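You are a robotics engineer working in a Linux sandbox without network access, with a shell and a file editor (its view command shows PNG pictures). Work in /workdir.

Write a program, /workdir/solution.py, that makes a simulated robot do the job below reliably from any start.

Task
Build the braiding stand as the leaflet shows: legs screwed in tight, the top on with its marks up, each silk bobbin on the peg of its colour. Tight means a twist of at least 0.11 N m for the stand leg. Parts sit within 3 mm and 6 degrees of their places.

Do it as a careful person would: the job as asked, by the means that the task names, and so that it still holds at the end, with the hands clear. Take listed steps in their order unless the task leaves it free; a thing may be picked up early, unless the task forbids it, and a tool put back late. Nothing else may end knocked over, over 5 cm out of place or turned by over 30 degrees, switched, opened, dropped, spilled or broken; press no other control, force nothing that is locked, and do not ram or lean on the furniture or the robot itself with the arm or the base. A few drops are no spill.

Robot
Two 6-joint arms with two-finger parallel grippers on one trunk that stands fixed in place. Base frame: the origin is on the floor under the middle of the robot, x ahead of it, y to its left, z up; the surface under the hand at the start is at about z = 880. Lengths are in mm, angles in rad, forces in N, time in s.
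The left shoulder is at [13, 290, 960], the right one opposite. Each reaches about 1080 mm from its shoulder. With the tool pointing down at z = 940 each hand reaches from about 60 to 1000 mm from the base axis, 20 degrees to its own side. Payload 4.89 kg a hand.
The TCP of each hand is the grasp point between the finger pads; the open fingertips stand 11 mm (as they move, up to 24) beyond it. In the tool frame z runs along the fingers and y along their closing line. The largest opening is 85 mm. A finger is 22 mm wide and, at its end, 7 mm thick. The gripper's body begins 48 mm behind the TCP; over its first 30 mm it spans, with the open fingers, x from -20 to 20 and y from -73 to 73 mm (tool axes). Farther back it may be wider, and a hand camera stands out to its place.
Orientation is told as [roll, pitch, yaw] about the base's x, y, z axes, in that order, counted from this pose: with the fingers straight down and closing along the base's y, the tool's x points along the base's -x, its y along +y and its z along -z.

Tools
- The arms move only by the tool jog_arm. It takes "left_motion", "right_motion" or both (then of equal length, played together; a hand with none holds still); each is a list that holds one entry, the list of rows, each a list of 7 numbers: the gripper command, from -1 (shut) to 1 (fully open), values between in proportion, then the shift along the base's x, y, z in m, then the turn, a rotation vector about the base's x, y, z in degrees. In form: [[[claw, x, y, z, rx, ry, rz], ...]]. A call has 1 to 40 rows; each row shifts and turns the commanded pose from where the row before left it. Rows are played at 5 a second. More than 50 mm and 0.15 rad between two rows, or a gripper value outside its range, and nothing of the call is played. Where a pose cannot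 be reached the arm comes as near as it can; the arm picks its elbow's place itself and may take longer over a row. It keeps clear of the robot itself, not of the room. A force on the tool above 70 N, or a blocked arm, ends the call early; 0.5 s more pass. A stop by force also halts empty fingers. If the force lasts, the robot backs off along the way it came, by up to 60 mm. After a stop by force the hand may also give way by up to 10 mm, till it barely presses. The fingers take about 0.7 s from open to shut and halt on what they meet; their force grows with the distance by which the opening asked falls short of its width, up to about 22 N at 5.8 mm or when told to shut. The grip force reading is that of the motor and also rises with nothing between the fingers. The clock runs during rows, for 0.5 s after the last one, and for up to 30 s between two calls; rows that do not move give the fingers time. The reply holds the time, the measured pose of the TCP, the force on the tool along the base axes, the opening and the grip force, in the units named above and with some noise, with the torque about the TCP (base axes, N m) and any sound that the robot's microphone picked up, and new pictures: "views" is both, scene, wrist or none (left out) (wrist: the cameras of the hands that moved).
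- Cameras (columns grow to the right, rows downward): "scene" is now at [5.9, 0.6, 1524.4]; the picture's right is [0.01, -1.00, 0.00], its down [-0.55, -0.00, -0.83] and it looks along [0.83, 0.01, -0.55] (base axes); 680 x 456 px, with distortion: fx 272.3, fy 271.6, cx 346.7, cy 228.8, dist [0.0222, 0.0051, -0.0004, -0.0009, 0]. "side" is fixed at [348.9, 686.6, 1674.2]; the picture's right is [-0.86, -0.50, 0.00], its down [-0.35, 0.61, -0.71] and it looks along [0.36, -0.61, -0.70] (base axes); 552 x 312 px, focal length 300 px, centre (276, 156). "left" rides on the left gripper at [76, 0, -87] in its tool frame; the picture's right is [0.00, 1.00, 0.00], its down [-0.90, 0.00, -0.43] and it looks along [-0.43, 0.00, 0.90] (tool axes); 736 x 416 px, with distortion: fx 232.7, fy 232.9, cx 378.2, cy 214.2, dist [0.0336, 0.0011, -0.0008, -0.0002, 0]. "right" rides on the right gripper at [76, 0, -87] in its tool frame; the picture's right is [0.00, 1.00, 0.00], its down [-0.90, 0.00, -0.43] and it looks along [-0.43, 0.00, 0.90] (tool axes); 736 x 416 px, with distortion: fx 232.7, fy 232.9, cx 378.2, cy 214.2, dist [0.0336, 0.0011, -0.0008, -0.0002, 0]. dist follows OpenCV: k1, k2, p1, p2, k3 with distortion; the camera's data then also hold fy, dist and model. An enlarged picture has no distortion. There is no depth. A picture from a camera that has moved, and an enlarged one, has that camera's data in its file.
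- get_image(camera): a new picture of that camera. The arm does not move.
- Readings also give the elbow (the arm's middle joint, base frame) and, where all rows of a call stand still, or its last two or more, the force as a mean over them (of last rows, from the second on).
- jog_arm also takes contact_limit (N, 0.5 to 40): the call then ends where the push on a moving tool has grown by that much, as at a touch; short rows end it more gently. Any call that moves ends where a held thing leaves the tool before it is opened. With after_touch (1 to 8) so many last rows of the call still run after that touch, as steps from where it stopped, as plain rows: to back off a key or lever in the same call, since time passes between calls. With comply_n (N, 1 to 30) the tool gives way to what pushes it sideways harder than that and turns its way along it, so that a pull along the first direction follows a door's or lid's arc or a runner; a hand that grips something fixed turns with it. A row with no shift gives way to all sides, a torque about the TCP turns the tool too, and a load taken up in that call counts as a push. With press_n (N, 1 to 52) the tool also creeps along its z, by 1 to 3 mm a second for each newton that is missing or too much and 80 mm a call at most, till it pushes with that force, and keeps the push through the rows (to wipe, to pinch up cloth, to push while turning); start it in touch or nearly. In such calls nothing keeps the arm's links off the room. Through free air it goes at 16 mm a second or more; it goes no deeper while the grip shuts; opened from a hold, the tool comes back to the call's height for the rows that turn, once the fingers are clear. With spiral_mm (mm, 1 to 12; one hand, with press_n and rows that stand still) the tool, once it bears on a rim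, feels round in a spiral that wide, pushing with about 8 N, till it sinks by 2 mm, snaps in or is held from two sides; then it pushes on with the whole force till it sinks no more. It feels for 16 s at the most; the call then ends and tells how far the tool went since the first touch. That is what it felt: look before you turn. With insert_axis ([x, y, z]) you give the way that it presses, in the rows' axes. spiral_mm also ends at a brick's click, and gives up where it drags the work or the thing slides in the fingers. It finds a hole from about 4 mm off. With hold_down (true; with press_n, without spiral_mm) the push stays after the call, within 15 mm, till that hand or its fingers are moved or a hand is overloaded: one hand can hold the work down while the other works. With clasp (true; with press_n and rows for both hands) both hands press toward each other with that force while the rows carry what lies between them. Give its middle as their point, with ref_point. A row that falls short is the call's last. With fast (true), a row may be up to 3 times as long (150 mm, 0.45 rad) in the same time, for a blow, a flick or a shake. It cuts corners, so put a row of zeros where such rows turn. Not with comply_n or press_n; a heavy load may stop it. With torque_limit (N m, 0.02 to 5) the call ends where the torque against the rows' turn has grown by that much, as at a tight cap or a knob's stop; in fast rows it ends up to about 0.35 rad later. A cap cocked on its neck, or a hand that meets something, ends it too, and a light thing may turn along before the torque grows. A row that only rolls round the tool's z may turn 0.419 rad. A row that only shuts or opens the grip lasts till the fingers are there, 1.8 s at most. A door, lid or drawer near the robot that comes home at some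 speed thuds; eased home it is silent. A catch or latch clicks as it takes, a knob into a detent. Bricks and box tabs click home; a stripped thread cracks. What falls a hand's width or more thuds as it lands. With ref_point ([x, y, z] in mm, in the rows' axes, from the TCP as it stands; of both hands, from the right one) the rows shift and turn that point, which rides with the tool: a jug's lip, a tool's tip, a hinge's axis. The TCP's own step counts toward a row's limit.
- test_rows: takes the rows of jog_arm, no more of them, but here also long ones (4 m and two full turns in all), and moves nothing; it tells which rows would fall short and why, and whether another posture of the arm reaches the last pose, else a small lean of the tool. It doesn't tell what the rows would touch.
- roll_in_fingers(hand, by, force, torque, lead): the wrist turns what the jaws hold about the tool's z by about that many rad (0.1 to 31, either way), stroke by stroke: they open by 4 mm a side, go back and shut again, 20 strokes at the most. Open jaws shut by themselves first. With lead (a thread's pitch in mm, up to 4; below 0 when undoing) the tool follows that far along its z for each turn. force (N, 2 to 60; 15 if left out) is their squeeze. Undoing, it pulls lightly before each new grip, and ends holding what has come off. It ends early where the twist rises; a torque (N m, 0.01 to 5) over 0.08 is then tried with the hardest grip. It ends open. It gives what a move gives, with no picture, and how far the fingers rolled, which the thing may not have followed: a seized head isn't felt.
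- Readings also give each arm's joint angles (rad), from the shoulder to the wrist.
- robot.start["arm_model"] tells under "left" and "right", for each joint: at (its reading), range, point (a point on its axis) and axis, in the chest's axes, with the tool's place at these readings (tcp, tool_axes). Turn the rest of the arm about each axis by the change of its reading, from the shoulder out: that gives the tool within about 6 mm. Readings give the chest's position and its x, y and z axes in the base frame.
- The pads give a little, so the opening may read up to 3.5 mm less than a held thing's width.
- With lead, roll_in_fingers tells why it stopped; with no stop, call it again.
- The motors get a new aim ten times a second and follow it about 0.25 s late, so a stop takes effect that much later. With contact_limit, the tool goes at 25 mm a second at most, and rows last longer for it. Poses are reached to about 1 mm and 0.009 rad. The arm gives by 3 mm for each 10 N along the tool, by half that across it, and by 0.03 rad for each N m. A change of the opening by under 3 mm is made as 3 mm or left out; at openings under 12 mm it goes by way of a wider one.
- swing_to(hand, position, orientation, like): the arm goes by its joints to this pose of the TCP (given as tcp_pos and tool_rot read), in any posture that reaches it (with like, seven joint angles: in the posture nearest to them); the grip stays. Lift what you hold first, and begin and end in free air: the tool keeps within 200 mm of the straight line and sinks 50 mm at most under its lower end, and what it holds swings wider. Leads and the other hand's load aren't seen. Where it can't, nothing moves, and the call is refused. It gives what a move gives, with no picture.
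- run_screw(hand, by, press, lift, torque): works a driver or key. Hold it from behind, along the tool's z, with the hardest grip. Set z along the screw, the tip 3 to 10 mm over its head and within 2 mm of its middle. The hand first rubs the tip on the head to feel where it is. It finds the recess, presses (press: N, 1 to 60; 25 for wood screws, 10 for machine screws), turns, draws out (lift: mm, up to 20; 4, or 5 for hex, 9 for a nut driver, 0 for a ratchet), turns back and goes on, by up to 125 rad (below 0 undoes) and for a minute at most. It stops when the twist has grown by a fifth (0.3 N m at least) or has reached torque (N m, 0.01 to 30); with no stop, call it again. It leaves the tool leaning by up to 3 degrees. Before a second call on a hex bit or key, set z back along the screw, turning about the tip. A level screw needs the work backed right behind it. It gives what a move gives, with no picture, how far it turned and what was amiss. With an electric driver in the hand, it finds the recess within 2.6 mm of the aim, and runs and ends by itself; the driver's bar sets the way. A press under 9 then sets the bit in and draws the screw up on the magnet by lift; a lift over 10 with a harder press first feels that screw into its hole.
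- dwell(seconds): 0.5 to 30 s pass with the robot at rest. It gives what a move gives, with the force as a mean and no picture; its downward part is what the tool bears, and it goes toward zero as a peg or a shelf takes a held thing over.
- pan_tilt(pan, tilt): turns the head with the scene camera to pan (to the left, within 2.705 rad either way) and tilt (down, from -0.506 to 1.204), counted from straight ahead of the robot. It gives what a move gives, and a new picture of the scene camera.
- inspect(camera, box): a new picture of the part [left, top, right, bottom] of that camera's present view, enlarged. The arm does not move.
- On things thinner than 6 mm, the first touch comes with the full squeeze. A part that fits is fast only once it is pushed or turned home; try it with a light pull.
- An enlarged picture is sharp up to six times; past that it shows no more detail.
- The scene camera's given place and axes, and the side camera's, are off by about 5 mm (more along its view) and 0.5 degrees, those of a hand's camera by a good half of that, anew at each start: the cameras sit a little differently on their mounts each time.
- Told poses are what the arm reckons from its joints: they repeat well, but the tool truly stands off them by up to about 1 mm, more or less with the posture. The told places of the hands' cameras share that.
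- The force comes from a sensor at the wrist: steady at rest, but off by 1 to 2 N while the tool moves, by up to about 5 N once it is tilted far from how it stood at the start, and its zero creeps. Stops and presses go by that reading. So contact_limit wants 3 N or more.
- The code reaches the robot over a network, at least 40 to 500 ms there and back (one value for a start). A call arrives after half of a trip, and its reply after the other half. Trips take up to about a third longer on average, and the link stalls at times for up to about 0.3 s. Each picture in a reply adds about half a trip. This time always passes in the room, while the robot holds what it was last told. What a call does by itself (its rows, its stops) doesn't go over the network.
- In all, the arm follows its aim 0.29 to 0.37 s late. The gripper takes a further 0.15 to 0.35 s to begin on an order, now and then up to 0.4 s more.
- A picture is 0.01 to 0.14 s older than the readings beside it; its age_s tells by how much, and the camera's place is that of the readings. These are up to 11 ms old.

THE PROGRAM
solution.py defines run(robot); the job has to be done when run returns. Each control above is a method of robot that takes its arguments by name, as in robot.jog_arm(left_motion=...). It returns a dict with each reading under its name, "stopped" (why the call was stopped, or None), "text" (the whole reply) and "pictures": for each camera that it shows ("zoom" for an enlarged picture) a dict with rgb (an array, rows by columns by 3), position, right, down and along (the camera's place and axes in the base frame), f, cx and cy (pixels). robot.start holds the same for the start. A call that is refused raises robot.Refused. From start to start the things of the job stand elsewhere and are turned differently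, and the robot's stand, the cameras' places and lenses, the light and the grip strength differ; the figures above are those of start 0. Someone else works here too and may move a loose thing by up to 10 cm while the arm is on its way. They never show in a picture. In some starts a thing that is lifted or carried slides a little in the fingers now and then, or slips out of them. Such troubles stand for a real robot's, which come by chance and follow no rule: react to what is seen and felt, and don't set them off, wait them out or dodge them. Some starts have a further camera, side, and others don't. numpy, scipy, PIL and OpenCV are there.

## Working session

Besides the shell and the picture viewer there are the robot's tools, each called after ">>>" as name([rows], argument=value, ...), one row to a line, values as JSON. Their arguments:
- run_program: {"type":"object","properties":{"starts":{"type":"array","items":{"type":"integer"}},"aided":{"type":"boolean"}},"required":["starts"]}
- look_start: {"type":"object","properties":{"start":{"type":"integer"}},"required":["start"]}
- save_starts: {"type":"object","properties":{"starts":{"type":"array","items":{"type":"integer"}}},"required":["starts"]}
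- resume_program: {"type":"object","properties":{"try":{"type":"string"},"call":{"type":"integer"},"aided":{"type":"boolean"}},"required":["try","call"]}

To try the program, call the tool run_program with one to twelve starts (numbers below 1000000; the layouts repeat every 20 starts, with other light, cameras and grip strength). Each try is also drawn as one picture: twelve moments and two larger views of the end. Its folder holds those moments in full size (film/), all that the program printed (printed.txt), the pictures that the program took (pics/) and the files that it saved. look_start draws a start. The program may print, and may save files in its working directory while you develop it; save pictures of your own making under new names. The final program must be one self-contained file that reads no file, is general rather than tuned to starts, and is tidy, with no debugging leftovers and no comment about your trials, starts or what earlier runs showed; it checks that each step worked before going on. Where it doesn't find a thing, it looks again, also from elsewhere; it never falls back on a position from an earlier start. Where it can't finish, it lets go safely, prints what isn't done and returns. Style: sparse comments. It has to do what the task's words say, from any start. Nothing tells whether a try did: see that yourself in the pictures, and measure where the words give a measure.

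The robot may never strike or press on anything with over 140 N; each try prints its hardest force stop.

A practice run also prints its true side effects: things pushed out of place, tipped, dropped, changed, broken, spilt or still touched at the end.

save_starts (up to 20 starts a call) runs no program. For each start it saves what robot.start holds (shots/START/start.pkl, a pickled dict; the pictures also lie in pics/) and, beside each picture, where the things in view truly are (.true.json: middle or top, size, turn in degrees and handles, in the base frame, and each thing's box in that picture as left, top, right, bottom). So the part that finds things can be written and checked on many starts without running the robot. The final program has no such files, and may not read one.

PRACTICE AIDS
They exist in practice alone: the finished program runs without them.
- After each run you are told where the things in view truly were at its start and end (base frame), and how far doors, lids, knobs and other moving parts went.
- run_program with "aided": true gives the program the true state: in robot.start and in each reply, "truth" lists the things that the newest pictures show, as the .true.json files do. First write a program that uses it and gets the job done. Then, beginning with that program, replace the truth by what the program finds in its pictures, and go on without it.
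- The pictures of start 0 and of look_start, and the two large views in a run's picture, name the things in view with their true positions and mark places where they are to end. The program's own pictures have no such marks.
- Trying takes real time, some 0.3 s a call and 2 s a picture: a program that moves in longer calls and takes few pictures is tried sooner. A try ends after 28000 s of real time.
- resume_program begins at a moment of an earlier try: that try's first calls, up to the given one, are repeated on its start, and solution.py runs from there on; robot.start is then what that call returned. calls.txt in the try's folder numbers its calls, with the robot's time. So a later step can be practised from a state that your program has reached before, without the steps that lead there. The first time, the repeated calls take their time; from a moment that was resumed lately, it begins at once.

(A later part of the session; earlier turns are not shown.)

```bash
cd /workdir; cat src/c_*.py
```

```text
# ---------------------------------------------------------------- seeing

def camera_pose(picture):
    return Pose(picture['position'], np.transpose([picture[k] for k in ('right', 'down', 'along')]))


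class View:
    """A picture with its camera. mount corrects the told camera pose, in the camera's own axes."""

    def __init__(self, picture, mount):
        self.image = cv2.GaussianBlur(picture['rgb'].astype(np.float32), (0, 0), 0.8)
        self.size = np.array(self.image.shape[1::-1])
        self.told = camera_pose(picture)
        self.focal = np.array([picture['f'], picture.get('fy', picture['f'])])
        self.middle = np.array([picture['cx'], picture['cy']])
        self.dist = picture.get('dist')
        self.clear = np.ones(self.image.shape[:2], np.float32)
        self.maps = {}
        self.correct(mount)

    def correct(self, mount):
        self.eye = self.told @ Pose(mount[:3], turn(mount[3:]))

    def project(self, points):
        local = self.eye.local(points)
        xy = np.clip(local[..., :2] / np.maximum(local[..., 2:], 1), -4, 4)
        if self.dist is not None:
            k1, k2, p1, p2, k3 = self.dist
            x, y = xy[..., 0], xy[..., 1]
            r2 = x * x + y * y
            radial = 1 + r2 * (k1 + r2 * (k2 + r2 * k3))
            xy = np.stack([x * radial + 2 * p1 * x * y + p2 * (r2 + 2 * x * x),
                           y * radial + 2 * p2 * x * y + p1 * (r2 + 2 * y * y)], -1)
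        return xy * self.focal + self.middle

    def sample(self, image, uv):
        grid = uv.reshape(len(uv), -1, 2).astype(np.float32)
        return cv2.remap(image, grid, None, cv2.INTER_LINEAR).reshape(uv.shape[:-1] + image.shape[2:])

    def without(self, spheres):
        """This view with all that the spheres cover left out."""
        view = copy.copy(self)
        view.clear = self.clear.copy()
        spheres = spheres[self.eye.local(spheres[:, :3])[:, 2] > spheres[:, 3] + 8]
        rays = unit(spheres[:, :3] - self.eye.t)
        across = unit(np.cross(rays, self.eye.R[:, 0]))
        discs = heading(circle(12)) @ np.stack([across, np.cross(rays, across), rays], 1)
        for edge in self.project(spheres[:, None, :3] + discs * spheres[:, None, 3:]):
            cv2.fillConvexPoly(view.clear, np.round(edge).astype(np.int32), 0)
        return view

    def colour(self, name):
        """How much each pixel looks like the named material, from 0 to 1."""
        if 'hsv' not in self.maps:
            self.maps['hsv'] = cv2.split(cv2.cvtColor(self.image, cv2.COLOR_RGB2HSV))
        if name not in self.maps:
            hue, saturation, value = self.maps['hsv']
            if ' ' in name:
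                share = np.maximum(*map(self.colour, name.split()))
            elif name in ('hole', 'pale'):
                wood = self.colour('dark')
                around = cv2.blur(value * wood, (61, 61)) / (cv2.blur(wood, (61, 61)) + 1e-3) + 1
                share = (0.85 - value / around) * 4 if name == 'hole' else (value / around - 1.04) * 6
            else:
                centre, tolerance, least, most = COLOURS[name]
                share = np.minimum((tolerance - np.abs(wrap(hue - centre, 360))) / 3,
                                   np.minimum(saturation - least, most - saturation) / 0.06)
                share = np.minimum(share + 0.5, (value - 15) / 15)
            self.maps[name] = np.clip(share, 0, 1).astype(np.float32)
        return self.maps[name]

    def edges(self, points, tangents, reach):
        """Looks across an expected outline for edges within reach (mm).
        Gives the pixels per mm of shift, the offsets, their weights and which points are in sight."""
        uv = self.project(points)
        jacobian = np.stack([self.project(points + 0.1 * axis) - uv for axis in np.eye(3)], -1) * 10
        along = unit((jacobian @ tangents[..., None])[..., 0])
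        across = along[:, ::-1] * [1, -1]
        gain = (across[:, None] @ jacobian)[:, 0]
        span = np.maximum(reach * length(gain), 2.5)
        steps = np.linspace(-1, 1, 25)
        probes = uv[:, None] + (steps * span[:, None])[..., None] * across[:, None]
        gap = np.maximum(1, span / 12)[:, None, None] * across[:, None]
        contrast = length(sum(self.sample(self.image, probes + gap + k * along[:, None])
                              - self.sample(self.image, probes - gap + k * along[:, None]) for k in (-1.5, 0, 1.5)) / 3)
        before, here, after = contrast[:, :-2], contrast[:, 1:-1], contrast[:, 2:]
        peaks = here * (here > before) * (here >= after)
        best = np.arange(len(uv)), (np.sqrt(peaks) * np.exp(-steps[1:-1] ** 2)).argmax(1)
        fraction = 0.5 * (before - after)[best] / np.minimum((before - 2 * here + after)[best], -1e-3)
        offset = (steps[1:-1][best[1]] + np.clip(fraction, -1, 1) / 12) * span
        seen = self.sample(self.clear, probes[:, ::12]).min(1) > 0.99
        weight = seen * np.clip((peaks[best] - 4) / 12, 0, 1) / (1 + (3 * offset / span) ** 2) ** 2
        return gain, offset, weight, seen


def likeness(views, part, t, R, skin=None):
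    """How well the colours agree with the part at each of many poses: about 0.9 if so, 0.5 if out of sight."""
    skin = skin or part.skin
    total = 0
    for colour, mode, points, normals in skin:
        placed = t[:, None] + points @ R.transpose(0, 2, 1)
        agreed = sighted = unseen = 0
        for view in views:
            eye = np.einsum('nji,nj->ni', R, view.eye.t - t)
            facing = (eye @ normals.T - (points * normals).sum(1)) / length(eye - part.middle)[:, None]
            weight = np.abs(facing) < 0.25 if mode == AROUND else np.clip(5 * facing - 0.4, 0, 1)
            uv = view.project(placed)
            hit = view.sample(view.colour(colour), uv)
            seen = weight * view.sample(view.clear, uv)
            agreed = agreed + (seen * (hit if mode == IS else 1 - hit)).sum(1)
            sighted = sighted + seen.sum(1)
            unseen = np.maximum(unseen, 0.06 * weight.sum(1) + 0.1)
        total = total + np.log(0.08 + 0.92 * (agreed + 0.5 * unseen) / (sighted + unseen))
    return np.exp(total / len(skin))


def nudged(pose, frame, change):
    """The pose after shifts and turns that are given in the axes of frame and about its origin."""
    R = turn(change[..., 3:] @ frame.R.T)
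    return frame.t + change[..., :3] @ frame.R.T + R @ (pose.t - frame.t), R @ pose.R


def match_colours(views, part, guess, doubt, frame):
    """An evolutionary search around the guess for the pose whose colours fit best."""
    rng = np.random.default_rng(0)
    trials = rng.normal(size=(300, 6))
    trials[0] = 0
    for step in 0.6 * 0.62 ** np.arange(8):
        fitness = likeness(views, part, *nudged(guess, frame, trials * doubt)) - 0.002 * (trials ** 2).sum(1)
        best = trials[np.argsort(-fitness)[:10]]
        trials = np.r_[best, np.repeat(best, 10, 0) + step * rng.normal(size=(100, 6))]
    return best[0] * doubt


def match_edges(views, part, guess, doubt, frame, change, reaches, mount=None, mount_doubt=0):
    """Fits the outline to the pictures; a mount that is given is fitted with it, in place.
    Gives the change of pose and how well it is borne out by edges, from 0 to 1."""
    x = np.r_[change, np.zeros(6)]
    prior = 1 / (np.r_[doubt, np.zeros(6) + mount_doubt] + 1e-6) ** 2
    first_mount = None if mount is None else mount.copy()
    for reach in np.repeat(reaches, 2):
        pose = Pose(*nudged(guess, frame, x[:6]))
        H, b, sighted, agreed = np.diag(prior), -prior * x, 0, 0
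        for view in views:
            points, tangents = part.outline(pose.local(view.eye.t))
            points = pose(points)
            gain, offset, weight, seen = view.edges(points, tangents @ pose.R.T, reach)
            A = np.c_[gain @ frame.R, np.cross(points - frame(x[:3]), gain) @ frame.R,
                      -gain @ view.told.R, -np.cross(points - view.eye.t, gain) @ view.told.R]
            sighted, agreed = sighted + seen.sum(), agreed + np.sqrt(weight).sum()
            weight = weight / (1 + (0.2 * length(gain)) ** 2)
            H, b = H + A.T @ (A * weight[:, None]), b + A.T @ (weight * offset)
        x += np.linalg.solve(H, b)
        if mount is not None:
            mount[:] = first_mount + x[6:]
            for view in views:
                view.correct(mount)
    return x[:6], agreed / max(sighted, 40)


def spread(shift, height, tilt=0.0, yaw=0.0):
    return np.array([shift, shift, height, tilt, tilt, yaw])


def locate(views, part, guess, doubt, frame=None, tries=8):
    """The part's pose near a guess, with a score from 0 to 1."""
    frame = frame or Pose(guess(part.middle))
    by_colour = match_colours(views, part, guess, doubt, frame)
    scatter = np.random.default_rng(0).normal(size=(tries, 6)) * np.minimum(0.6 * doubt, spread(1, 1.2, 0.01, 0.01) * part.reaches[0])
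    scatter[:2] = 0
    fits = []
    for k in range(tries):
        change = scatter[k] + by_colour * (k % 3 != 1)
        change, support = match_edges(views, part, guess, doubt, frame, change, part.reaches)
        pose = Pose(*nudged(guess, frame, change))
        if part.marks:
            turned = pose.R @ turn(np.outer(np.radians(np.arange(-45, 45)), Z))
            scores = likeness(views, part, np.tile(pose.t, (len(turned), 1)), turned, part.marks)
            pose = Pose(pose.t, turned[scores.argmax()])
            change, support = match_edges(views, part, pose, doubt, frame, np.zeros(6), (2.5, 1.5, 0.8))
            pose = Pose(*nudged(pose, frame, change))
        fits.append((likeness(views, part, pose.t[None], pose.R[None])[0], support, pose))
    colours, support, pose = max(fits, key=lambda fit: fit[0] * (0.05 + fit[1]) ** 2)
    return pose, np.sqrt(colours * support)


def detect(view, part, floor, count=3):
    """Rough poses of the part anywhere in the picture, as if it rested at the height of floor."""
    grid = np.mgrid[290:1020:part.step, -700:850:part.step, 0:1].reshape(3, -1).T + Z * floor
    uv = view.project(grid)
    grid = grid[((uv > -40) & (uv < view.size + 40)).all(1)]
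    if not len(grid):
        return []
    scale = view.focal[0] / length(grid.mean(0) - view.eye.t)
    box = 2 * int(scale * part.step) + 1
    nearby = cv2.blur(view.colour(part.colour) * view.clear, (box, box))
    found = []
    for R, height in part.rests:
        amount = sum(view.sample(nearby, view.project(grid + Z * height + R @ point)) for point in part.probes)
        order = np.argsort(-amount)[:min(800, (amount > 0.15 * len(part.probes)).sum())]
        if len(order):
            origins = grid[order] + Z * height - R @ part.middle
            scores = likeness([view], part, origins, np.broadcast_to(R, (len(order), 3, 3)))
            found += [(scores[i], Pose(origins[i], R)) for i in np.argsort(-scores)[:40]]
    poses = []
    for score, pose in sorted(found, key=lambda item: -item[0]):
        if score > 0.4 and all(length(pose(part.middle) - other(part.middle)) > 2.5 * part.step for other in poses):
            poses.append(pose)
            if len(poses) == count:
                break
    return poses


class Camera:
    def __init__(self, robot, name):
        picture = robot.start['pictures'][name]
        self.robot, self.name = robot, name
        self.size = np.array(picture['rgb'].shape[1::-1])
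        self.focal, self.middle = picture['f'], np.array([picture['cx'], picture['cy']])
        self.mount = np.zeros(6)

    def wide(self):
        return View(self.robot.get_image(camera=self.name)['pictures'][self.name], self.mount)

    def close(self, eye, points, margin):
        """An enlarged view of these points from the camera's present pose, eye."""
        local = eye.local(np.atleast_2d(points))
        depth = np.maximum(local[:, 2:], 20)
        low, high = (np.clip((local[:, :2] + side * margin) / depth * self.focal + self.middle, 0, self.size)
                     for side in (-1, 1))
        low, high = low.min(0), high.max(0)
        half = self.size / 2 * np.clip(((high - low) / self.size).max(), 1 / 6, 0.98)
        centre = np.clip((low + high) / 2, half, self.size - half)
        box = [int(edge) for edge in (*(centre - half), *(centre + half))]
        return View(self.robot.inspect(camera=self.name, box=box)['pictures']['zoom'], self.mount)
```

```bash
cd /workdir; cat src/d_*.py src/e_*.py
```

```text
# ---------------------------------------------------------------- arms and paths

TWIST = 2.95


def hand_balls(opening):
    """Spheres that cover the gripper and its camera, in the tool frame."""
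    half = opening / 2
    tip = np.sqrt(57.5 ** 2 - (half - 5.7) ** 2) - 33
    finger = np.array([(x, half + 3.7, tip - back, 4) for x in (-7.5, 0, 7.5) for back in (3, 12, 22, 33)]
                      + [(0, half + 7.5, tip - back, 7.5) for back in (14, 25, 35)]
                      + [(x, half + y, tip - back, 12) for x in (-8, 8) for y, back in ((8, 47), (20, 50))]
                      + [(0, half / 2 + 35, tip / 2 - 60, 15), (0, 47, -76, 19), (0, 22, -75, 21)])
    body = [(0, 0, -105, 42), (0, 0, -140, 46), (0, 0, -175, 48), (0, 0, -210, 50),
            (78, 0, -97, 23), (52, 0, -115, 20), (-40, 0, -95, 25), (-40, 0, -115, 25)]
    return np.r_[finger, finger * [1, -1, 1, 1], body]


def carried(spheres, t, R):
    """The spheres at each of many poses."""
    centres = t[:, None] + spheres[:, :3] @ R.transpose(0, 2, 1)
    return np.concatenate([centres, np.broadcast_to(spheres[:, 3:], centres.shape[:2] + (1,))], -1)


def placed(spheres, pose):
    return np.c_[pose(spheres[:, :3]), spheres[:, 3]]


def gaps(spheres, obstacles, far=50):
    """The clearance, up to far, between each set of spheres and each obstacle."""
    result = np.full((len(spheres), len(obstacles)), float(far))
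    low = (spheres[..., :3] - spheres[..., 3:]).min(0)
    high = (spheres[..., :3] + spheres[..., 3:]).max(0)
    for k, (pose, half) in enumerate(obstacles):
        extent = np.abs(pose.R) @ half[[0, -2, -1]] + far
        near = spheres[:, ((low < pose.t + extent) & (high > pose.t - extent)).all(1)]
        if near.size:
            p = np.abs(pose.local(near[..., :3]))
            d = (p if len(half) == 3 else np.stack([length(p[..., :2]), p[..., 2]], -1)) - half
            distance = length(np.maximum(d, 0)) + np.minimum(d.max(-1), 0) - near[..., 3]
            result[:, k] = np.minimum(distance.min(1), far)
    return result


def unpack(states):
    """Tool poses from states: position, lean about x and y, and yaw."""
    return states[:, :3], turn(states[:, 3:] * [1, 1, 0]) @ turn(states[:, 3:] * Z) @ DOWN


def sweep(states):
    """Roughly how far the hand's parts travel between these states."""
    steps = np.diff(states, axis=0)
    return np.maximum(length(steps[:, :3]), 130 * length(steps[:, 3:]))


def resample(states, spans):
    """States spread evenly, at most one unit apart, along a line whose pieces have these spans."""
    marks = np.r_[0, np.cumsum(spans + 1e-9)]
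    stops = np.linspace(0, marks[-1], int(np.ceil(marks[-1])) + 1)
    return np.stack([np.interp(stops, marks, column) for column in states.T], 1)


def waypoints(a, b, count=130):
    """States that a way from a to b might pass: close round each of them, and scattered between."""
    shifts = [Z * rise for rise in (25, 50, 85, 130, 190)]
    shifts += [(heading(angle) + Z * slope) * far for angle in circle(10) for far, slope in ((40, 1), (70, 0.3), (110, 1))]
    shifts = np.c_[shifts, np.zeros((len(shifts), 3))]
    rng = np.random.default_rng(0)
    between = a + (b - a) * np.clip(rng.uniform(-0.1, 1.1, (count, 1)) + rng.normal(size=(count, 2)).repeat(3, 1) * 0.2, 0, 1)
    between[:, :2] += rng.normal(size=(count, 2)) * 130
    between[:, 2] += rng.uniform(0, 230, count)
    return np.r_[a + shifts, b + shifts, between]


def shortest_way(states, passable, height_cost):
    """A* from the first state to the second; a step is tested only when its turn has come."""
    steps = states[:, None] - states
    distance = np.maximum(length(steps[..., :3]), 130 * length(steps[..., 3:]))
    height = (states[:, None, 2] + states[:, 2]) / 2 - states[:, 2].min()
    cost = distance * (1 + height_cost * height) + 20
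    ways, spent, queue = {}, {}, [(0, 0, 0)]
    for _ in range(1500):
        while queue and queue[0][1] in ways:
            heapq.heappop(queue)
        if not queue:
            break
        _, node, parent = heapq.heappop(queue)
        if node == 0 or passable(states[parent], states[node]):
            ways[node], spent[node] = ways.get(parent, []) + [node], spent.get(parent, 0) + cost[parent, node]
            if node == 1:
                return states[ways[node]]
            for other in set(range(len(states))) - set(ways):
                heapq.heappush(queue, (spent[node] + cost[node, other] + 1.2 * distance[other, 1], other, node))
    return None


class Arm:
    def __init__(self, root):
        self.root = np.array(root, float)
        self.side = np.sign(root[1])

    def solve(self, t, R):
        """For tool poses: the reach to spare, the wrist's twist, the arm's bearing and spheres for its links."""
        wrist = t - 242 * R[..., 2]
        out = wrist - self.root
        bearing = np.arctan2(out[:, 1], out[:, 0]) + self.side * np.arcsin(134 / np.maximum(length(out[:, :2]), 134))
        across = heading(bearing + np.pi / 2)
        back = unit(np.cross(across, R[..., 2]))
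        twist = np.arctan2((np.cross(R[..., 0], back) * R[..., 2]).sum(1), (R[..., 0] * back).sum(1))
        knuckle = wrist + 100 * back
        forearm = knuckle + self.side * 134 * across
        links = np.stack([wrist, knuckle, (knuckle + forearm) / 2, forearm], 1)
        spheres = np.concatenate([links, np.full((len(t), 4, 1), 62)], -1)
        return 817 - length(forearm - self.root), twist, bearing, spheres

    def twist(self, pose):
        return self.solve(pose.t[None], pose.R[None])[1][0]

    def state(self, pose):
        lean = swing(-Z, pose.axis)
        _, twist, bearing, _ = self.solve(pose.t[None], pose.R[None])
        about = twist[0] + bearing[0]
        return np.r_[pose.t, rotvec(lean)[:2], about + wrap(Pose(0, lean.T @ pose.R @ DOWN).yaw - about)]

    def strain(self, t, R, spheres, obstacles, clutter, rise):
        """What it costs to come straight down to these tool poses from rise above; infinite where it can't be done."""
        cost = np.zeros(len(t))
        for lift in np.linspace(0, rise, 5):
            fit = np.flatnonzero(np.isfinite(cost) & (R[:, 2, 2] < -0.5))
            spare, twist, _, links = self.solve(t[fit] + Z * lift, R[fit])
            able = (spare > 5) & (np.abs(twist) < TWIST)
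            fit, worst = fit[able], np.full(len(t), np.inf)
            if len(fit):
                body = np.concatenate([carried(spheres, t[fit] + Z * lift, R[fit]), links[able]], 1)
                gap = gaps(body, obstacles, 16)
                here = (((16 - gap) / 6) ** 2).sum(1) + (16 - gaps(body, clutter, 16)).sum(1) / 40
                worst[fit] = np.where(gap.min(1) > 0.8, here + np.clip(6 - spare[able] / 15, 0, 6), np.inf)
            cost = np.maximum(cost, worst)
        return cost

    def route(self, start, goal, spheres, obstacles, loaded):
        """Tool poses, one for each row, that lead round the obstacles; None if no way is found."""
        def inspect(states):
            t, R = unpack(states)
            spare, twist, bearing, links = self.solve(t, R)
            unwound = np.abs(twist + bearing - states[:, 5]) < 2
            able = (spare > 2) & (np.abs(twist) < 3.03) & unwound
            return able, gaps(np.concatenate([carried(spheres, t, R), links], 1), obstacles)

        def free(states):
            able, gap = inspect(states)
            return able & (gap >= needed).all(1)

        def passable(a, b):
            way = np.array([a, b])
            return all(free(resample(way, sweep(way) / stride + 0.5)).all() for stride in (50, 7))

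        ends = np.array([self.state(start), self.state(goal)])
        for margin in (24, 10):
            needed = np.minimum(margin, inspect(ends)[1].min(0) - 1)
            stops = waypoints(*ends)
            way = shortest_way(np.r_[ends, stops[free(stops)]], passable, loaded / 300)
            if way is not None:
                states = resample(way, sweep(way) / 7)
                stride = np.clip(8 + 0.8 * inspect(states)[1].min(1), 8, 32 if loaded else 45)
                spans = np.maximum(sweep(states) / stride[1:], length(np.diff(states[:, 3:], axis=0)) / 0.125)
                return [Pose(t, R) for t, R in zip(*unpack(resample(states, spans)[1:]))]
        return None


# ---------------------------------------------------------------- hands

class Trouble(Exception):
    """Something went wrong that a new attempt may mend."""


class Hand:
    """pose is where the tool is and aim where it was told to be; grip is the pose of its load in the tool frame."""

    def __init__(self, robot, name):
        start = robot.start
        self.robot, self.name = robot, name
        self.arm = Arm(np.add(start['chest position'], start['arm_model'][name]['point'][0]))
        self.camera = Camera(robot, name)
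        self.load = self.grip = None
        self.read(start)
        self.aim, self.opening = self.pose, self.width
        self.eye = self.pose.inv() @ camera_pose(start['pictures'][name])
        self.rest = Pose([330, 520 * self.arm.side, 1200], DOWN)

    def read(self, reply):
        self.width = reply[self.name + '_grip_width']
        self.force, self.torque = (np.array(reply[self.name + key]) for key in ('_force', '_torque'))
        R = Rotation.from_euler('xyz', reply[self.name + '_tool_rot']).as_matrix() @ DOWN
        self.stand(Pose(reply[self.name + '_tcp_pos'], R))

    def stand(self, pose):
        self.pose = pose
        if self.load:
            self.load.pose = pose @ self.grip

    def hold(self, part):
        self.load, self.grip = part, self.pose.inv() @ part.pose

    def play(self, poses, **limits):
        """Goes through the poses, one to a row, and tells why it stopped early, if it did."""
        claw = np.clip(self.opening / 42.5 - 1, -1, 1)
        rows = [[float(v) for v in (claw, *(b.t - a.t) / 1000, *np.degrees(rotvec(b.R @ a.R.T)))]
                for a, b in zip([self.aim, *poses], poses)]
        self.aim, stopped = poses[-1], None
        while rows and not stopped:
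            reply = self.robot.jog_arm(**{self.name + '_motion': [rows[:40]]}, **limits)
            rows, stopped = rows[40:], reply['stopped']
            self.read(reply)
        if stopped or length(self.pose.t - self.aim.t) > 5:
            self.aim = self.pose
        if self.load and self.width < self.load.grasp.width - 7:
            self.read(self.robot.dwell(seconds=1))
            if self.width < 6:
                part, self.load = self.load, None
                part.lose()
                raise Trouble(f'the {part.name} slipped out of the fingers')
        return stopped

    def line(self, start, goal, stride):
        change = rotvec(goal.R @ start.R.T)
        rows = int(max(length(goal.t - start.t) / stride, length(change) / 0.1)) + 1
        return [Pose(start.t + (goal.t - start.t) * k / rows, turn(change * k / rows) @ start.R)
                for k in range(1, rows + 1)]

    def slide(self, goal, stride=15):
        return self.play(self.line(self.aim, goal, stride))

    def lower(self, goal, force, beyond=0):
        """Comes straight down to goal, or a little beyond, unless something is in the way.
        Gives the height that is left."""
        above = goal + Z * (self.aim.t[2] - goal.t[2])
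        last = goal + Z * min(8, above.t[2] - goal.t[2])
        self.play(self.line(self.aim, above, 4) + self.line(above, last, 5) + self.line(last, goal + -Z * beyond, 3),
                  contact_limit=force)
        return self.pose.t[2] - goal.t[2]

    def fingers(self, opening):
        self.opening = opening
        return self.play([self.aim] * 2)

    def look(self, points=None, margin=0):
        """A view from the hand's camera with the gripper left out; enlarged, if points are given."""
        view = self.camera.wide() if points is None else self.camera.close(self.pose @ self.eye, points, margin)
        self.stand(view.told @ self.eye.inv())
        self.aim = self.pose
        return view.without(placed(hand_balls(self.width), self.pose))
```

```bash
cd /workdir; cat src/f_*.py
```

```text
# ---------------------------------------------------------------- the work place

class Bench:
    """Knows where things are, finds them again and moves the hands among them."""

    def __init__(self, robot):
        self.robot = robot
        self.hands = [Hand(robot, 'left'), Hand(robot, 'right')]
        self.scene = Camera(robot, 'scene')
        self.scene_eye = camera_pose(robot.start['pictures']['scene'])
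        self.base, self.board, self.leaflet, self.top = Base(), Board(), Leaflet(), Top()
        self.legs = [Leg() for _ in Base.holes]
        self.bobbins = [Bobbin(colour) for colour in SILKS]
        self.loose = [*self.legs, self.top, *self.bobbins]

    @property
    def mat(self):
        return self.board.pose.t[2] if self.board.pose else 892.0

    def floor(self, point):
        """The height of what lies under a point."""
        for part, centre, half in ((self.base, 0 * Z, [70, 130]), (self.board, Board.rack, [22, 115]),
                                   (self.board, 0 * Z, [148, 441])):
            if part.pose and (np.abs(part.pose.local(point) - centre)[:2] < half).all():
                return part.pose(centre)[2]
        return self.mat - Board.thickness

    def holder(self, part):
        return next((hand for hand in self.hands if hand.load is part), None)

    def obstacles(self, but=None):
        table = Pose([1000, 0, self.mat - Board.thickness - 50]), np.array([700, 1200, 50.0])
        return [table] + [solid for part in (self.board, self.leaflet, self.base, *self.loose)
                          if part.pose and part is not but and not self.holder(part) for solid in part.obstacles()]

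    def clutter(self):
        """Beside and behind the board lie things that aren't known."""
        zones = [([0, 760, 0], [500, 300, 90.0]), ([0, -760, 0], [500, 300, 150.0]), ([470, 0, 0], [300, 500, 70.0])]
        return [(self.board.pose @ Pose(centre), np.array(half)) for centre, half in zones] if self.board.pose else []

    # moving

    def move(self, hand, goal, opening=None):
        for other in self.hands:
            if other is not hand and goal is not hand.rest:
                self.park(other)
        if opening is not None:
            hand.opening = opening
        spheres = hand_balls(max(hand.width, hand.opening))
        if hand.load:
            spheres = np.r_[spheres, placed(hand.load.balls, hand.grip)]
        if length(goal.t - hand.aim.t) < 0.5 and length(rotvec(goal.R @ hand.aim.R.T)) < 0.005:
            poses = [goal]
        else:
            poses = hand.arm.route(hand.aim, goal, spheres, self.obstacles() + self.clutter(), bool(hand.load))
        if not poses:
            raise Trouble(f'no free way for the {hand.name} hand')
        stopped = hand.play(poses)
        if stopped or length(hand.pose.t - goal.t) > 5:
            raise Trouble(f'the {hand.name} hand fell short: {stopped}')

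    def park(self, hand):
        if length(hand.aim.t - hand.rest.t) > 5:
            self.move(hand, hand.rest)

    def point_camera(self, hand, target, R, distance):
        """Brings the hand's camera to look at target, if the hand fits there."""
        pose = Pose(target - R @ (hand.eye.t + distance * np.array([-0.17, 0, 0.985])), R)
        spheres = hand_balls(max(hand.width, hand.opening)) + [0, 0, 0, 15]
        if np.isinf(hand.arm.strain(pose.t[None], R[None], spheres, self.obstacles(), [], 0)[0]):
            return False
        self.move(hand, pose)
        return True

    # seeing

    def unblocked(self, view, part, near=True):
        """The view without the other parts that may stand in front of this one."""
        spheres = np.concatenate([placed(other.balls, other.pose) for other in self.loose
                                  if other.pose and other is not part] + [np.zeros((0, 4))])
        if near and len(part.balls):
            lowest = part.pose(part.balls[:, :3])[:, 2].min() - 5
            within = length(spheres[:, :3] - view.eye.t) < length(part.centre - view.eye.t) + part.radius / 2
            spheres = spheres[within & (spheres[:, 2] > lowest)]
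        return view.without(spheres)

    def refit(self, part, views, doubt, frame=None, tries=8):
        """Corrects the part's pose from these views; False if it isn't seen near there."""
        pose, score = locate([self.unblocked(view, part) for view in views], part, part.pose, doubt, frame, tries)
        if score >= part.enough:
            self.put(part, pose)
        return score >= part.enough

    def put(self, part, pose):
        part.pose, part.sought = pose, False
        hand = self.holder(part)
        if hand:
            hand.hold(part)
        if part is self.base:
            for other in self.loose:
                if other.seat:
                    other.pose = pose @ other.seat

    def seek(self, part, views):
        """Searches these views for a lost part."""
        fits = []
        for view in views:
            view = self.unblocked(view, part, near=False)
            for pose in detect(view, part, self.mat):
                centre = pose(part.middle)
                if self.leaflet.pose and self.leaflet.hides(view.eye.t, centre):
                    continue
                if part is self.base:
                    fits.append(locate([view], part, pose, spread(10, 2, 0, 0.15), tries=3))
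                    continue
                ray = centre - view.eye.t
                pose += ray / ray[2] * (self.floor(centre) - self.mat)
                if pose.tilt < 0.1:
                    fits.append(locate([view], part, pose, spread(6, 2), tries=3))
                pose, score = locate([view], part, pose, spread(7, 7, 0.2, 0.2), tries=3)
                fits.append((pose, score - 0.06))
        pose, score = max(fits, key=lambda fit: fit[1], default=(None, 0))
        if score >= part.evident:
            self.put(part, pose)
        return score >= part.evident

    def tile(self, point):
        return self.scene.close(self.scene_eye, point, 170)

    def turn_head(self, point):
        offset = point - self.scene_eye.t
        reply = self.robot.pan_tilt(pan=float(np.arctan2(offset[1], offset[0])),
                                    tilt=float(np.arctan2(-offset[2], length(offset[:2]))))
        self.scene_eye = camera_pose(reply['pictures']['scene'])

    def outlooks(self, near):
        """Views of the table from one place after another, those close to near first."""
        for hand in self.hands:
            self.park(hand)
        spots = sorted((np.array([x, y, self.mat + 20]) for x in (450, 740) for y in (-450, -180, 90, 360, 630)),
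                       key=lambda spot: length(spot - near))
        yield self.tile(near)
        for spot in spots:
            yield self.tile(spot)
        for spot in [near] + spots:
            hand = self.hands[int(spot[1] < 60)]
            for yaw, lean in ((0, -25), (1.6 * hand.arm.side, -10), (0, 10), (0, -45)):
                if self.point_camera(hand, spot * [1, 1, 0] + Z * self.mat, (level(0, yaw) @ slant(0, lean)).R, 380):
                    yield hand.look()
                    break

    def find(self, part):
        part.sought = True
        if not any(self.seek(part, [view]) for view in self.outlooks(part.last_seen)):
            raise Trouble(f'the {part.name} is nowhere to be seen')

    def sight(self, hand, part):
        """Measures a part that is expected before this hand's camera; one that isn't there is searched for."""
        view = hand.look(part.pose(part.balls[:, :3]), 25)
        if part.pose.tilt < 0.08 and self.refit(part, [view], spread(5, 2.5, part.wobble)):
            return
        if not self.refit(part, [view], spread(7, 7, 0.15, 0.15), tries=12):
            part.lose()
            if not self.seek(part, [hand.look()]):
                self.find(part)

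    def sight_base(self, hand, views):
        if not any(self.refit(self.base, views, doubt) for doubt in (spread(3, 0.7, 0, 0.02), spread(12, 1, 0, 0.12))):
            self.base.lose()
            if not self.seek(self.base, [hand.look()]):
                self.find(self.base)

    def sight_load(self, hand):
        """Measures how the load sits in the fingers now."""
        part = hand.load
        views = [hand.look(part.pose(part.balls[:, :3]), 18)]
        if self.refit(part, views, np.array([1.5, 1, 2, 0.01, 0.02, part.twisting]), hand.pose):
            return views
        views.append(hand.look())
        if not self.refit(part, views, np.array([6, 2, 18, 0.04, 0.2, 5 * part.twisting]), hand.pose, 24):
            raise Trouble(f'the {part.name} is not seen in the fingers')
        return views

    # the first look

    def calibrate(self, hand):
        """Finds how the hand's camera sits, from the base as seen from three sides."""
        side, views = hand.arm.side, []
        for choices in ([(0, -15, 260), (0, -30, 280)], [(-1.75, 25, 230), (-1.75, 0, 260), (-1.75, -20, 280)],
                        [(0.5, 0, 230), (0.5, -20, 260)]):
            if any(self.point_camera(hand, self.base.pose.t, (level(0, side * yaw) @ slant(0, lean)).R, distance)
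                   for yaw, lean, distance in choices):
                views.append(self.unblocked(hand.look(self.base.pose.t, 125), self.base))
        fits = [locate([view], self.base, self.base.pose, spread(8, 5, 0, 0.03), tries=3) for view in views]
        if len(fits) < 2 or min(score for _, score in fits) < 0.5:
            raise Trouble(f'the {hand.name} camera does not see the base')
        guess = Pose(np.mean([pose.t for pose, _ in fits], 0), fits[0][0].R)
        doubt, frame = spread(8, 5, 0, 0.03), Pose(guess.t)
        change, support = match_edges(views, self.base, guess, doubt, frame, np.zeros(6), (8, 6, 4, 2, 1, 0.6),
                                      hand.camera.mount, spread(4, 4, 0.01, 0.01))
        if support < 0.6:
            hand.camera.mount[:] = 0
            raise Trouble(f'the views of the {hand.name} camera do not agree')
        self.put(self.base, Pose(*nudged(guess, frame, change)))

    def map_out(self, tiles, whole):
        """Places the board and the leaflet, and the parts that show at once."""
        base, board, leaflet = self.base, self.board, self.leaflet
        guess = board.pose or level(base.pose.t + [50, 30, 0])
        guess += Z * (base.pose.t[2] - Base.thickness - guess.t[2])
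        board.pose = locate(tiles + whole, board, guess, spread(8 if board.pose else 60, 0.2, 0, 0.06), tries=4)[0]
        leaflet.pose = locate(tiles + whole, leaflet, board.pose @ Pose([164, -150, -Board.thickness]),
                              np.array([3, 70, 0.5, 0, 0, 0.01]), tries=4)[0]
        for leg, slot in zip(self.legs, Board.slots):
            leg.pose = board.pose @ Pose(slot)
        for part in (self.top, *self.bobbins):
            if not (part.pose and self.refit(part, tiles, spread(6, 3, 0.15 * (part.pose.tilt > 0.1), 0.1), tries=4)):
                part.lose()
                self.seek(part, tiles)

    def survey(self):
        for hand in self.hands:
            self.park(hand)
        self.turn_head(np.array([650, 80, 900.0]))
        whole = [self.scene.wide()]
        self.base.lose()
        if not self.seek(self.base, whole):
            self.find(self.base)
        tiles = [self.tile(self.base.pose.t + [100, y, 30]) for y in (300, 0, -300)]
        self.refit(self.base, tiles, spread(5, 2, 0, 0.05), tries=3)
        self.map_out(tiles, whole)
        rough = self.base.pose
        for hand in self.hands:
            self.calibrate(hand)
        offset = self.base.pose.t - rough.t
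        if length(offset) > 25:
            raise Trouble('the base has moved')
        self.scene.mount[:3] += offset @ self.scene_eye.R
        for view in tiles + whole:
            view.correct(self.scene.mount)
        match_edges(tiles + whole, self.base, self.base.pose, spread(0.3, 0.3), self.base.pose, np.zeros(6),
                    (4, 2.5, 1.5, 1), self.scene.mount, spread(4, 6, 0.01, 0.01))
        for part in (self.board, self.top, *self.bobbins):
            if part.pose:
                part.pose += offset
        self.map_out(tiles, whole)
```

```bash
cd /workdir; cat src/g_*.py
```

```text
# ---------------------------------------------------------------- the job

def seats_at(point, n=24):
    return [level(point, yaw) for yaw in circle(n)]


def squared(pose):
    """A round part's pose turned about its axis so that its y is level."""
    across = np.cross(Z, pose.axis)
    if length(across) < 0.3:
        return pose
    return Pose(pose.t, np.transpose([np.cross(unit(across), pose.axis), unit(across), pose.axis]))


def apart(a, b):
    """Roughly how far a hand's parts lie apart in two poses."""
    return length(a.t - b.t) + 60 * length(rotvec(a.R @ b.R.T))


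class Job(Bench):

    # choosing

    def place_costs(self, hand, part, t, R, spheres, goals):
        """For tool poses in the part's frame and for each goal: the cost of setting down, and the wrist's twist."""
        t = np.concatenate([goal(t) for goal in goals])
        R = np.concatenate([goal.R @ R for goal in goals])
        _, first, back = np.unique(np.round(np.c_[t * 3, R.reshape(-1, 9) * 200] + 0.123), axis=0,
                                   return_index=True, return_inverse=True)
        cost = hand.arm.strain(t[first], R[first], spheres, self.obstacles(part), self.clutter(), part.hover)
        twist = hand.arm.solve(t[first], R[first])[1]
        if isinstance(part, Leg):
            cost += 3 * np.clip(-0.3 - twist, 0, None)
        return (values[back.ravel()].reshape(len(goals), -1) for values in (cost, twist))

    def best_grasp(self, part, goals, kinds=None, source=None):
        """The hand, grasps and tool pose that best take the part to one of the goals; None if there are none."""
        source = source or part.pose
        source = source if part is self.top else squared(source)
        best, least = None, np.inf
        for hand in self.hands:
            for grasps in kinds or part.grasps:
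                spheres = np.r_[hand_balls(grasps.opening), hand_balls(grasps.width)]
                t, R = source(grasps.t), source.R @ grasps.R
                twist = hand.arm.solve(t, R)[1]
                cost = hand.arm.strain(t, R, spheres, self.obstacles(part), self.clutter(), part.rise) + grasps.costs
                cost += 0.3 * np.abs(twist - hand.arm.twist(hand.aim)) + length(t - hand.aim.t) / 300
                cost += 8 * np.abs(R[:, 2, 1])
                fit = np.flatnonzero(cost < least)
                if len(fit):
                    more, twists = self.place_costs(hand, part, grasps.t[fit], grasps.R[fit], spheres, goals)
                    total = cost[fit] + (more + 0.3 * np.abs(twists - twist[fit])).min(0)
                    if total.min() < least:
                        k, least = fit[total.argmin()], total.min()
                        best = hand, grasps, Pose(t[k], R[k])
        return best

    def best_seat(self, hand, host, seats):
        tool = hand.grip.inv()
        spheres = np.r_[hand_balls(hand.width), hand_balls(hand.width + 12)]
        cost, twist = self.place_costs(hand, hand.load, tool.t[None], tool.R[None], spheres,
                                       [host.pose @ seat for seat in seats])
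        total = (cost + np.abs(twist - hand.arm.twist(hand.aim)))[:, 0]
        return seats[total.argmin()] if np.isfinite(total.min()) else None

    def possible(self, part, host, seats):
        hand = self.holder(part)
        return self.best_seat(hand, host, seats) if hand else self.best_grasp(part, [host.pose @ s for s in seats])

    def lay_bys(self, part):
        """Free places where the part can be set down to be taken anew, the nearest first."""
        if isinstance(part, Leg):
            places = [(self.base, Pose(hole + Z * Leg.loose_height)) for hole in Base.holes]
            places += [(self.board, Pose(slot)) for slot in Board.slots]
        else:
            upright = part is self.top or abs(part.pose.axis[2]) > 0.7
            R, height = part.rests[0 if upright else 1]
            places = [(self.board, Pose([x, y, height] - R @ part.middle, R))
                      for x in range(-90, 100, 45) for y in range(-260, 360, 45)]
        others = [solid for other in (self.base, *self.loose) if other.pose and other is not part
                  and not (isinstance(part, Leg) and other is self.base) for solid in other.obstacles()]
        for host, seat in sorted(places, key=lambda place: length(place[0].pose(place[1].t) - part.pose.t)):
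            pose = host.pose @ seat
            if length(pose.t - part.pose.t) > 20 and gaps(placed(part.balls, pose)[None], others).min() > 25:
                seats = [Pose(seat.t, turn(Z * yaw) @ seat.R) for yaw in circle(24)]
                yield host, seats + [s @ end for s in seats for end in part.ends[1:]]

    # handling

    def pick(self, part, goals, kinds=None):
        for _ in range(6):
            choice = self.best_grasp(part, goals, kinds)
            if not choice:
                raise Trouble(f'no hand can take the {part.name} where it is')
            hand, grasps, tool = choice
            self.move(hand, tool + Z * part.rise, grasps.opening)
            before = part.pose
            self.sight(hand, part)
            change = swing(before.axis, part.pose.axis)
            tool = Pose(part.centre + change @ (tool.t - before(part.middle)), change @ tool.R)
            turned = abs(wrap(part.pose.yaw - before.yaw, np.pi / 2)) if part is self.top else 0
            if apart(tool + Z * part.rise, hand.aim) < 9 and turned < 0.1:
                break
        else:
            raise Trouble(f'the {part.name} does not stay where it is seen')
        if hand.lower(tool, 6) > 4:
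            raise Trouble(f'something is in the way of the fingers at the {part.name}')
        before = part.centre
        view = hand.look(part.pose(part.balls[:, :3]), 15)
        if not self.refit(part, [view], spread(2, 2, 0.02, 0.02), tries=3) or length(part.centre - before) > 5:
            raise Trouble(f'the {part.name} has moved')
        hand.fingers(0)
        if abs(hand.width + 1 - grasps.width) > 4:
            hand.fingers(grasps.opening)
            raise Trouble(f'the fingers missed the {part.name}')
        part.seat, part.grasp = None, grasps
        hand.hold(part)
        return hand

    def sight_legs(self, hand, tool):
        """Looks at the legs' ends from beside the place where the top is to go, for it hides them there."""
        aside = np.sign(hand.grip.t[1]) * (abs(hand.grip.t[1]) + 90)
        pose = tool @ Pose([-55, aside, 0])
        if hand.arm.solve(pose.t[None], pose.R[None])[0][0] < 10:
            return False
        self.move(hand, pose)
        tenons = Tenons()
        view = hand.look(self.base.pose(Base.holes + tenons.middle), 22).without(placed(Top.balls, self.top.pose))
        pose, score = locate([view], tenons, self.base.pose, spread(3, 1, 0, 0.02))
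        if score >= tenons.enough:
            self.put(self.base, pose)
        return score >= tenons.enough

    def set_down(self, hand, host, seats):
        """Brings the load into one of the seats of the base or the board, and keeps hold of it."""
        part, misses = hand.load, 0
        for _ in range(8):
            seat = self.best_seat(hand, host, seats)
            if not seat:
                raise Trouble(f'the {part.name} is held so that it cannot be set down')
            above = host.pose @ seat @ hand.grip.inv() + Z * part.hover
            known = part is self.top and host is self.base and self.sight_legs(hand, above)
            self.move(hand, host.pose @ seat @ hand.grip.inv() + Z * part.hover)
            self.sight_load(hand)
            if host is self.base and not known:
                self.sight_base(hand, [hand.look(host.pose(seat.t * [1, 1, 0]), 100)])
            elif host is self.board and isinstance(part, Leg):
                self.refit(host, [hand.look(host.pose(seat.t), 100)], spread(3, 0.5, 0, 0.005))
            tool = host.pose @ seat @ hand.grip.inv()
            if apart(tool + Z * part.hover, hand.aim) > 8:
                continue
            tool += np.r_[heading(2.4 * misses)[:2] * min(1.2, 0.6 * max(misses - 1, 0)), 0]
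            if abs(hand.lower(tool, part.force, 3)) < 2.5 or host is self.board:
                return seat
            misses += 1
            hand.slide(tool + Z * part.hover)
        raise Trouble(f'the {part.name} does not go into its place')

    def carry(self, part, host, seats):
        hand = self.holder(part)
        if not hand:
            hand = self.pick(part, [host.pose @ seat for seat in seats])
            hand.slide(hand.aim + Z * part.hover, 10)
            self.sight_load(hand)
        return hand, self.set_down(hand, host, seats)

    def let_go(self, hand, part):
        hand.load = None
        hand.fingers(part.grasp.opening)
        hand.slide(hand.aim + Z * part.rise, 20)

    def bring(self, part, seats):
        """Carries the part to one of the base's seats, by way of a new grasp where one won't do."""
        if not self.possible(part, self.base, seats):
            goals = [self.base.pose @ seat for seat in seats]
            for host, interim in self.lay_bys(part):
                if self.best_grasp(part, goals, None, host.pose @ interim[0]) and self.possible(part, host, interim):
                    self.let_go(self.carry(part, host, interim)[0], part)
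                    break
            else:
                raise Trouble(f'no hand can bring the {part.name} to its place')
        return self.carry(part, self.base, seats)

    # the legs

    def stroke(self, hand, leg, hole, angle, step):
        """Turns the gripped leg clockwise under a light push; True if the twist stopped it."""
        centre, angles = self.base.pose(hole), [0.0]
        while angles[-1] < angle - 0.01:
            slow = leg.screwed + angles[-1] + step > Leg.travel - 2
            angles.append(min(angle, angles[-1] + (0.11 if slow else step)))
        start, before = Pose(-centre) @ hand.aim, hand.arm.twist(hand.pose)
        stopped = hand.play([level(centre - Z * (1.5 + a * Leg.lead), -a) @ start for a in angles[:40]],
                            torque_limit=0.17)
        leg.screwed += before - hand.arm.twist(hand.pose)
        leg.seat = Pose(hole + Z * max(0, Leg.loose_height - leg.screwed * Leg.lead))
        leg.pose = self.base.pose @ leg.seat
        return bool(stopped)

    def screw(self, hand, leg, hole):
        hand.load, idle = None, hand.torque[2]
        self.stroke(hand, leg, hole, min(hand.arm.twist(hand.aim) + TWIST, 3), 0.14)
        while leg.screwed < Leg.travel + 9:
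            hand.fingers(33)
            idle = hand.torque[2]
            twist = hand.arm.twist(hand.aim)
            back = max(0, min(2 * TWIST, max(Leg.travel + 2.5 - leg.screwed, 3)) - TWIST - twist)
            upright = Pose(leg.pose(Leg.in_line[0].t[0]), swing(hand.aim.axis, -Z) @ hand.aim.R)
            rows = int(abs(back) / 0.41) + 1
            hand.play(hand.line(hand.aim, upright, 10)
                      + [Pose(upright.t, turn(Z * back * k / rows) @ upright.R) for k in range(1, rows + 1)])
            hand.fingers(0)
            if abs(hand.width - 23.5) > 4:
                leg.lose()
                raise Trouble('the leg has left the fingers')
            stopped = self.stroke(hand, leg, hole, hand.arm.twist(hand.aim) + TWIST, 0.41)
            if stopped and abs(hand.torque[2] - idle) > 0.14:
                return
        leg.screwed = 0.0
        hand.hold(leg)
        raise Trouble('the leg does not take the thread')

    def fit_leg(self, hole):
        seats = seats_at(hole + Z * Leg.loose_height)
        spot = self.base.pose(hole)
        spare = [leg for leg in self.legs if not leg.done]
        if not any(leg.pose for leg in spare):
            self.find(spare[0])
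        leg = min((leg for leg in spare if leg.pose),
                  key=lambda leg: (not self.holder(leg), length(leg.pose.t - spot) > 10, leg.pose.tilt < 0.2,
                                   length(leg.pose.t - spot)))
        hand = None
        if self.holder(leg) or length(leg.pose.t - spot) > 10 or leg.pose.tilt > 0.2:
            hand, seat = self.bring(leg, seats)
            leg.screwed = 0.0
            if hand.grip.axis[2] > -0.99:
                self.let_go(hand, leg)
                hand = None
        hand = hand or self.pick(leg, [self.base.pose @ seat for seat in seats], Leg.in_line)
        self.screw(hand, leg, hole)
        self.let_go(hand, leg)
        views = [hand.look(leg.pose(leg.balls[:, :3]), 25), hand.look(spot, 100)]
        leg.seat = None
        self.sight_base(hand, views[1:])
        if not self.refit(leg, views, spread(2, 3, 0.01)) or not self.sits(leg, Pose(hole), 2):
            raise Trouble('the leg is not down on the base')
        self.fix(leg, Pose(hole))

    # the top and the bobbins

    def sits(self, part, seat, tolerance=2.5):
        pose = self.base.pose @ seat
        return length(part.centre - pose(part.middle)) < tolerance and abs(part.pose.axis @ pose.axis) > 0.997

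    def fix(self, part, seat):
        part.seat, part.pose, part.done = seat, self.base.pose @ seat, True

    def fit(self, part, seats):
        if not part.pose:
            self.find(part)
        if self.holder(part) or not self.sits(part, seats[0], 6):
            hand, seat = self.bring(part, seats)
            self.let_go(hand, part)
            self.sight_base(hand, [hand.look(self.base.pose(seat.t * [1, 1, 0]), 100)])
            self.sight(hand, part)
            if not self.sits(part, seat):
                raise Trouble(f'the {part.name} does not sit in its place')
        self.fix(part, min(seats, key=lambda seat: apart(self.base.pose @ seat, part.pose)))

    def review(self):
        """Checks the top and the bobbins once more, with the hands clear."""
        for hand in self.hands:
            self.park(hand)
        views = [self.tile(self.base.pose.t + Z * 70)]
        for part in (self.top, *self.bobbins):
            if part.done:
                pose, score = locate([self.unblocked(views[0], part)], part, part.pose, spread(4, 3, 0.01), tries=3)
                if score < 0.55 or length(pose(part.middle) - part.centre) > 8:
                    part.lose()

    # the whole

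    def retreat(self):
        """After trouble: an empty hand opens, and a hand that is low goes up."""
        for hand in self.hands:
            if not hand.load and hand.opening < 40:
                hand.fingers(max(44, hand.width + 14))
            if hand.aim.t[2] < 1110 and gaps(placed(hand_balls(hand.width), hand.aim)[None], self.obstacles()).min() < 14:
                hand.slide(hand.aim + Z * 60)

    def put_away(self):
        """Sets down whatever is held and parks the hands."""
        for hand in self.hands:
            part = hand.load
            if part:
                try:
                    self.set_down(hand, *next(place for place in self.lay_bys(part) if self.best_seat(hand, *place)))
                except (Trouble, StopIteration):
                    hand.lower(Pose([*hand.aim.t[:2], self.mat], hand.aim.R), 5)
                self.let_go(hand, part)
        for hand in self.hands:
            self.park(hand)

    def persist(self, step, *arguments, attempts=7):
        """Carries out a step, anew after each trouble; False if it never works."""
        for attempt in range(attempts):
            try:
                if attempt:
                    self.retreat()
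                if self.surveyed and not any(hand.load for hand in self.hands):
                    for part in (self.base, *self.loose):
                        if not part.pose and (part is self.base or not part.sought):
                            self.find(part)
                step(*arguments)
                return True
            except (Trouble, self.robot.Refused) as trouble:
                self.note(trouble)
        return False

    def note(self, trouble):
        print('Trouble:', trouble)

    def build(self):
        self.surveyed = False
        self.surveyed = self.persist(self.survey, attempts=3)
        if not self.surveyed:
            return
        rack = self.base.pose.local(self.board.pose(Board.rack))
        if not all(self.persist(self.fit_leg, hole) for hole in sorted(Base.holes, key=lambda hole: -length(hole - rack))):
            return
        for _ in range(2):
            if not (self.top.done or self.persist(self.fit, self.top, seats_at(Z * 168.0, 4))):
                return
            for bobbin in sorted(self.bobbins, key=lambda bobbin: bobbin.pose.t[0] if bobbin.pose else np.inf):
                seats = [seat @ end for end in Bobbin.ends for seat in seats_at(Base.pegs[bobbin.colour] + Z * 20)]
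                if not (bobbin.done or self.persist(self.fit, bobbin, seats)):
                    self.persist(self.put_away, attempts=2)
            self.persist(self.review, attempts=2)
            if all(part.done for part in self.loose):
                return


def run(robot):
    job = Job(robot)
    job.build()
    job.surveyed = False
    job.persist(job.put_away, attempts=3)
    left = [part.name for part in job.loose if not part.done]
    print('Not in place: ' + ', '.join(left) if left else 'The stand is built.')
```

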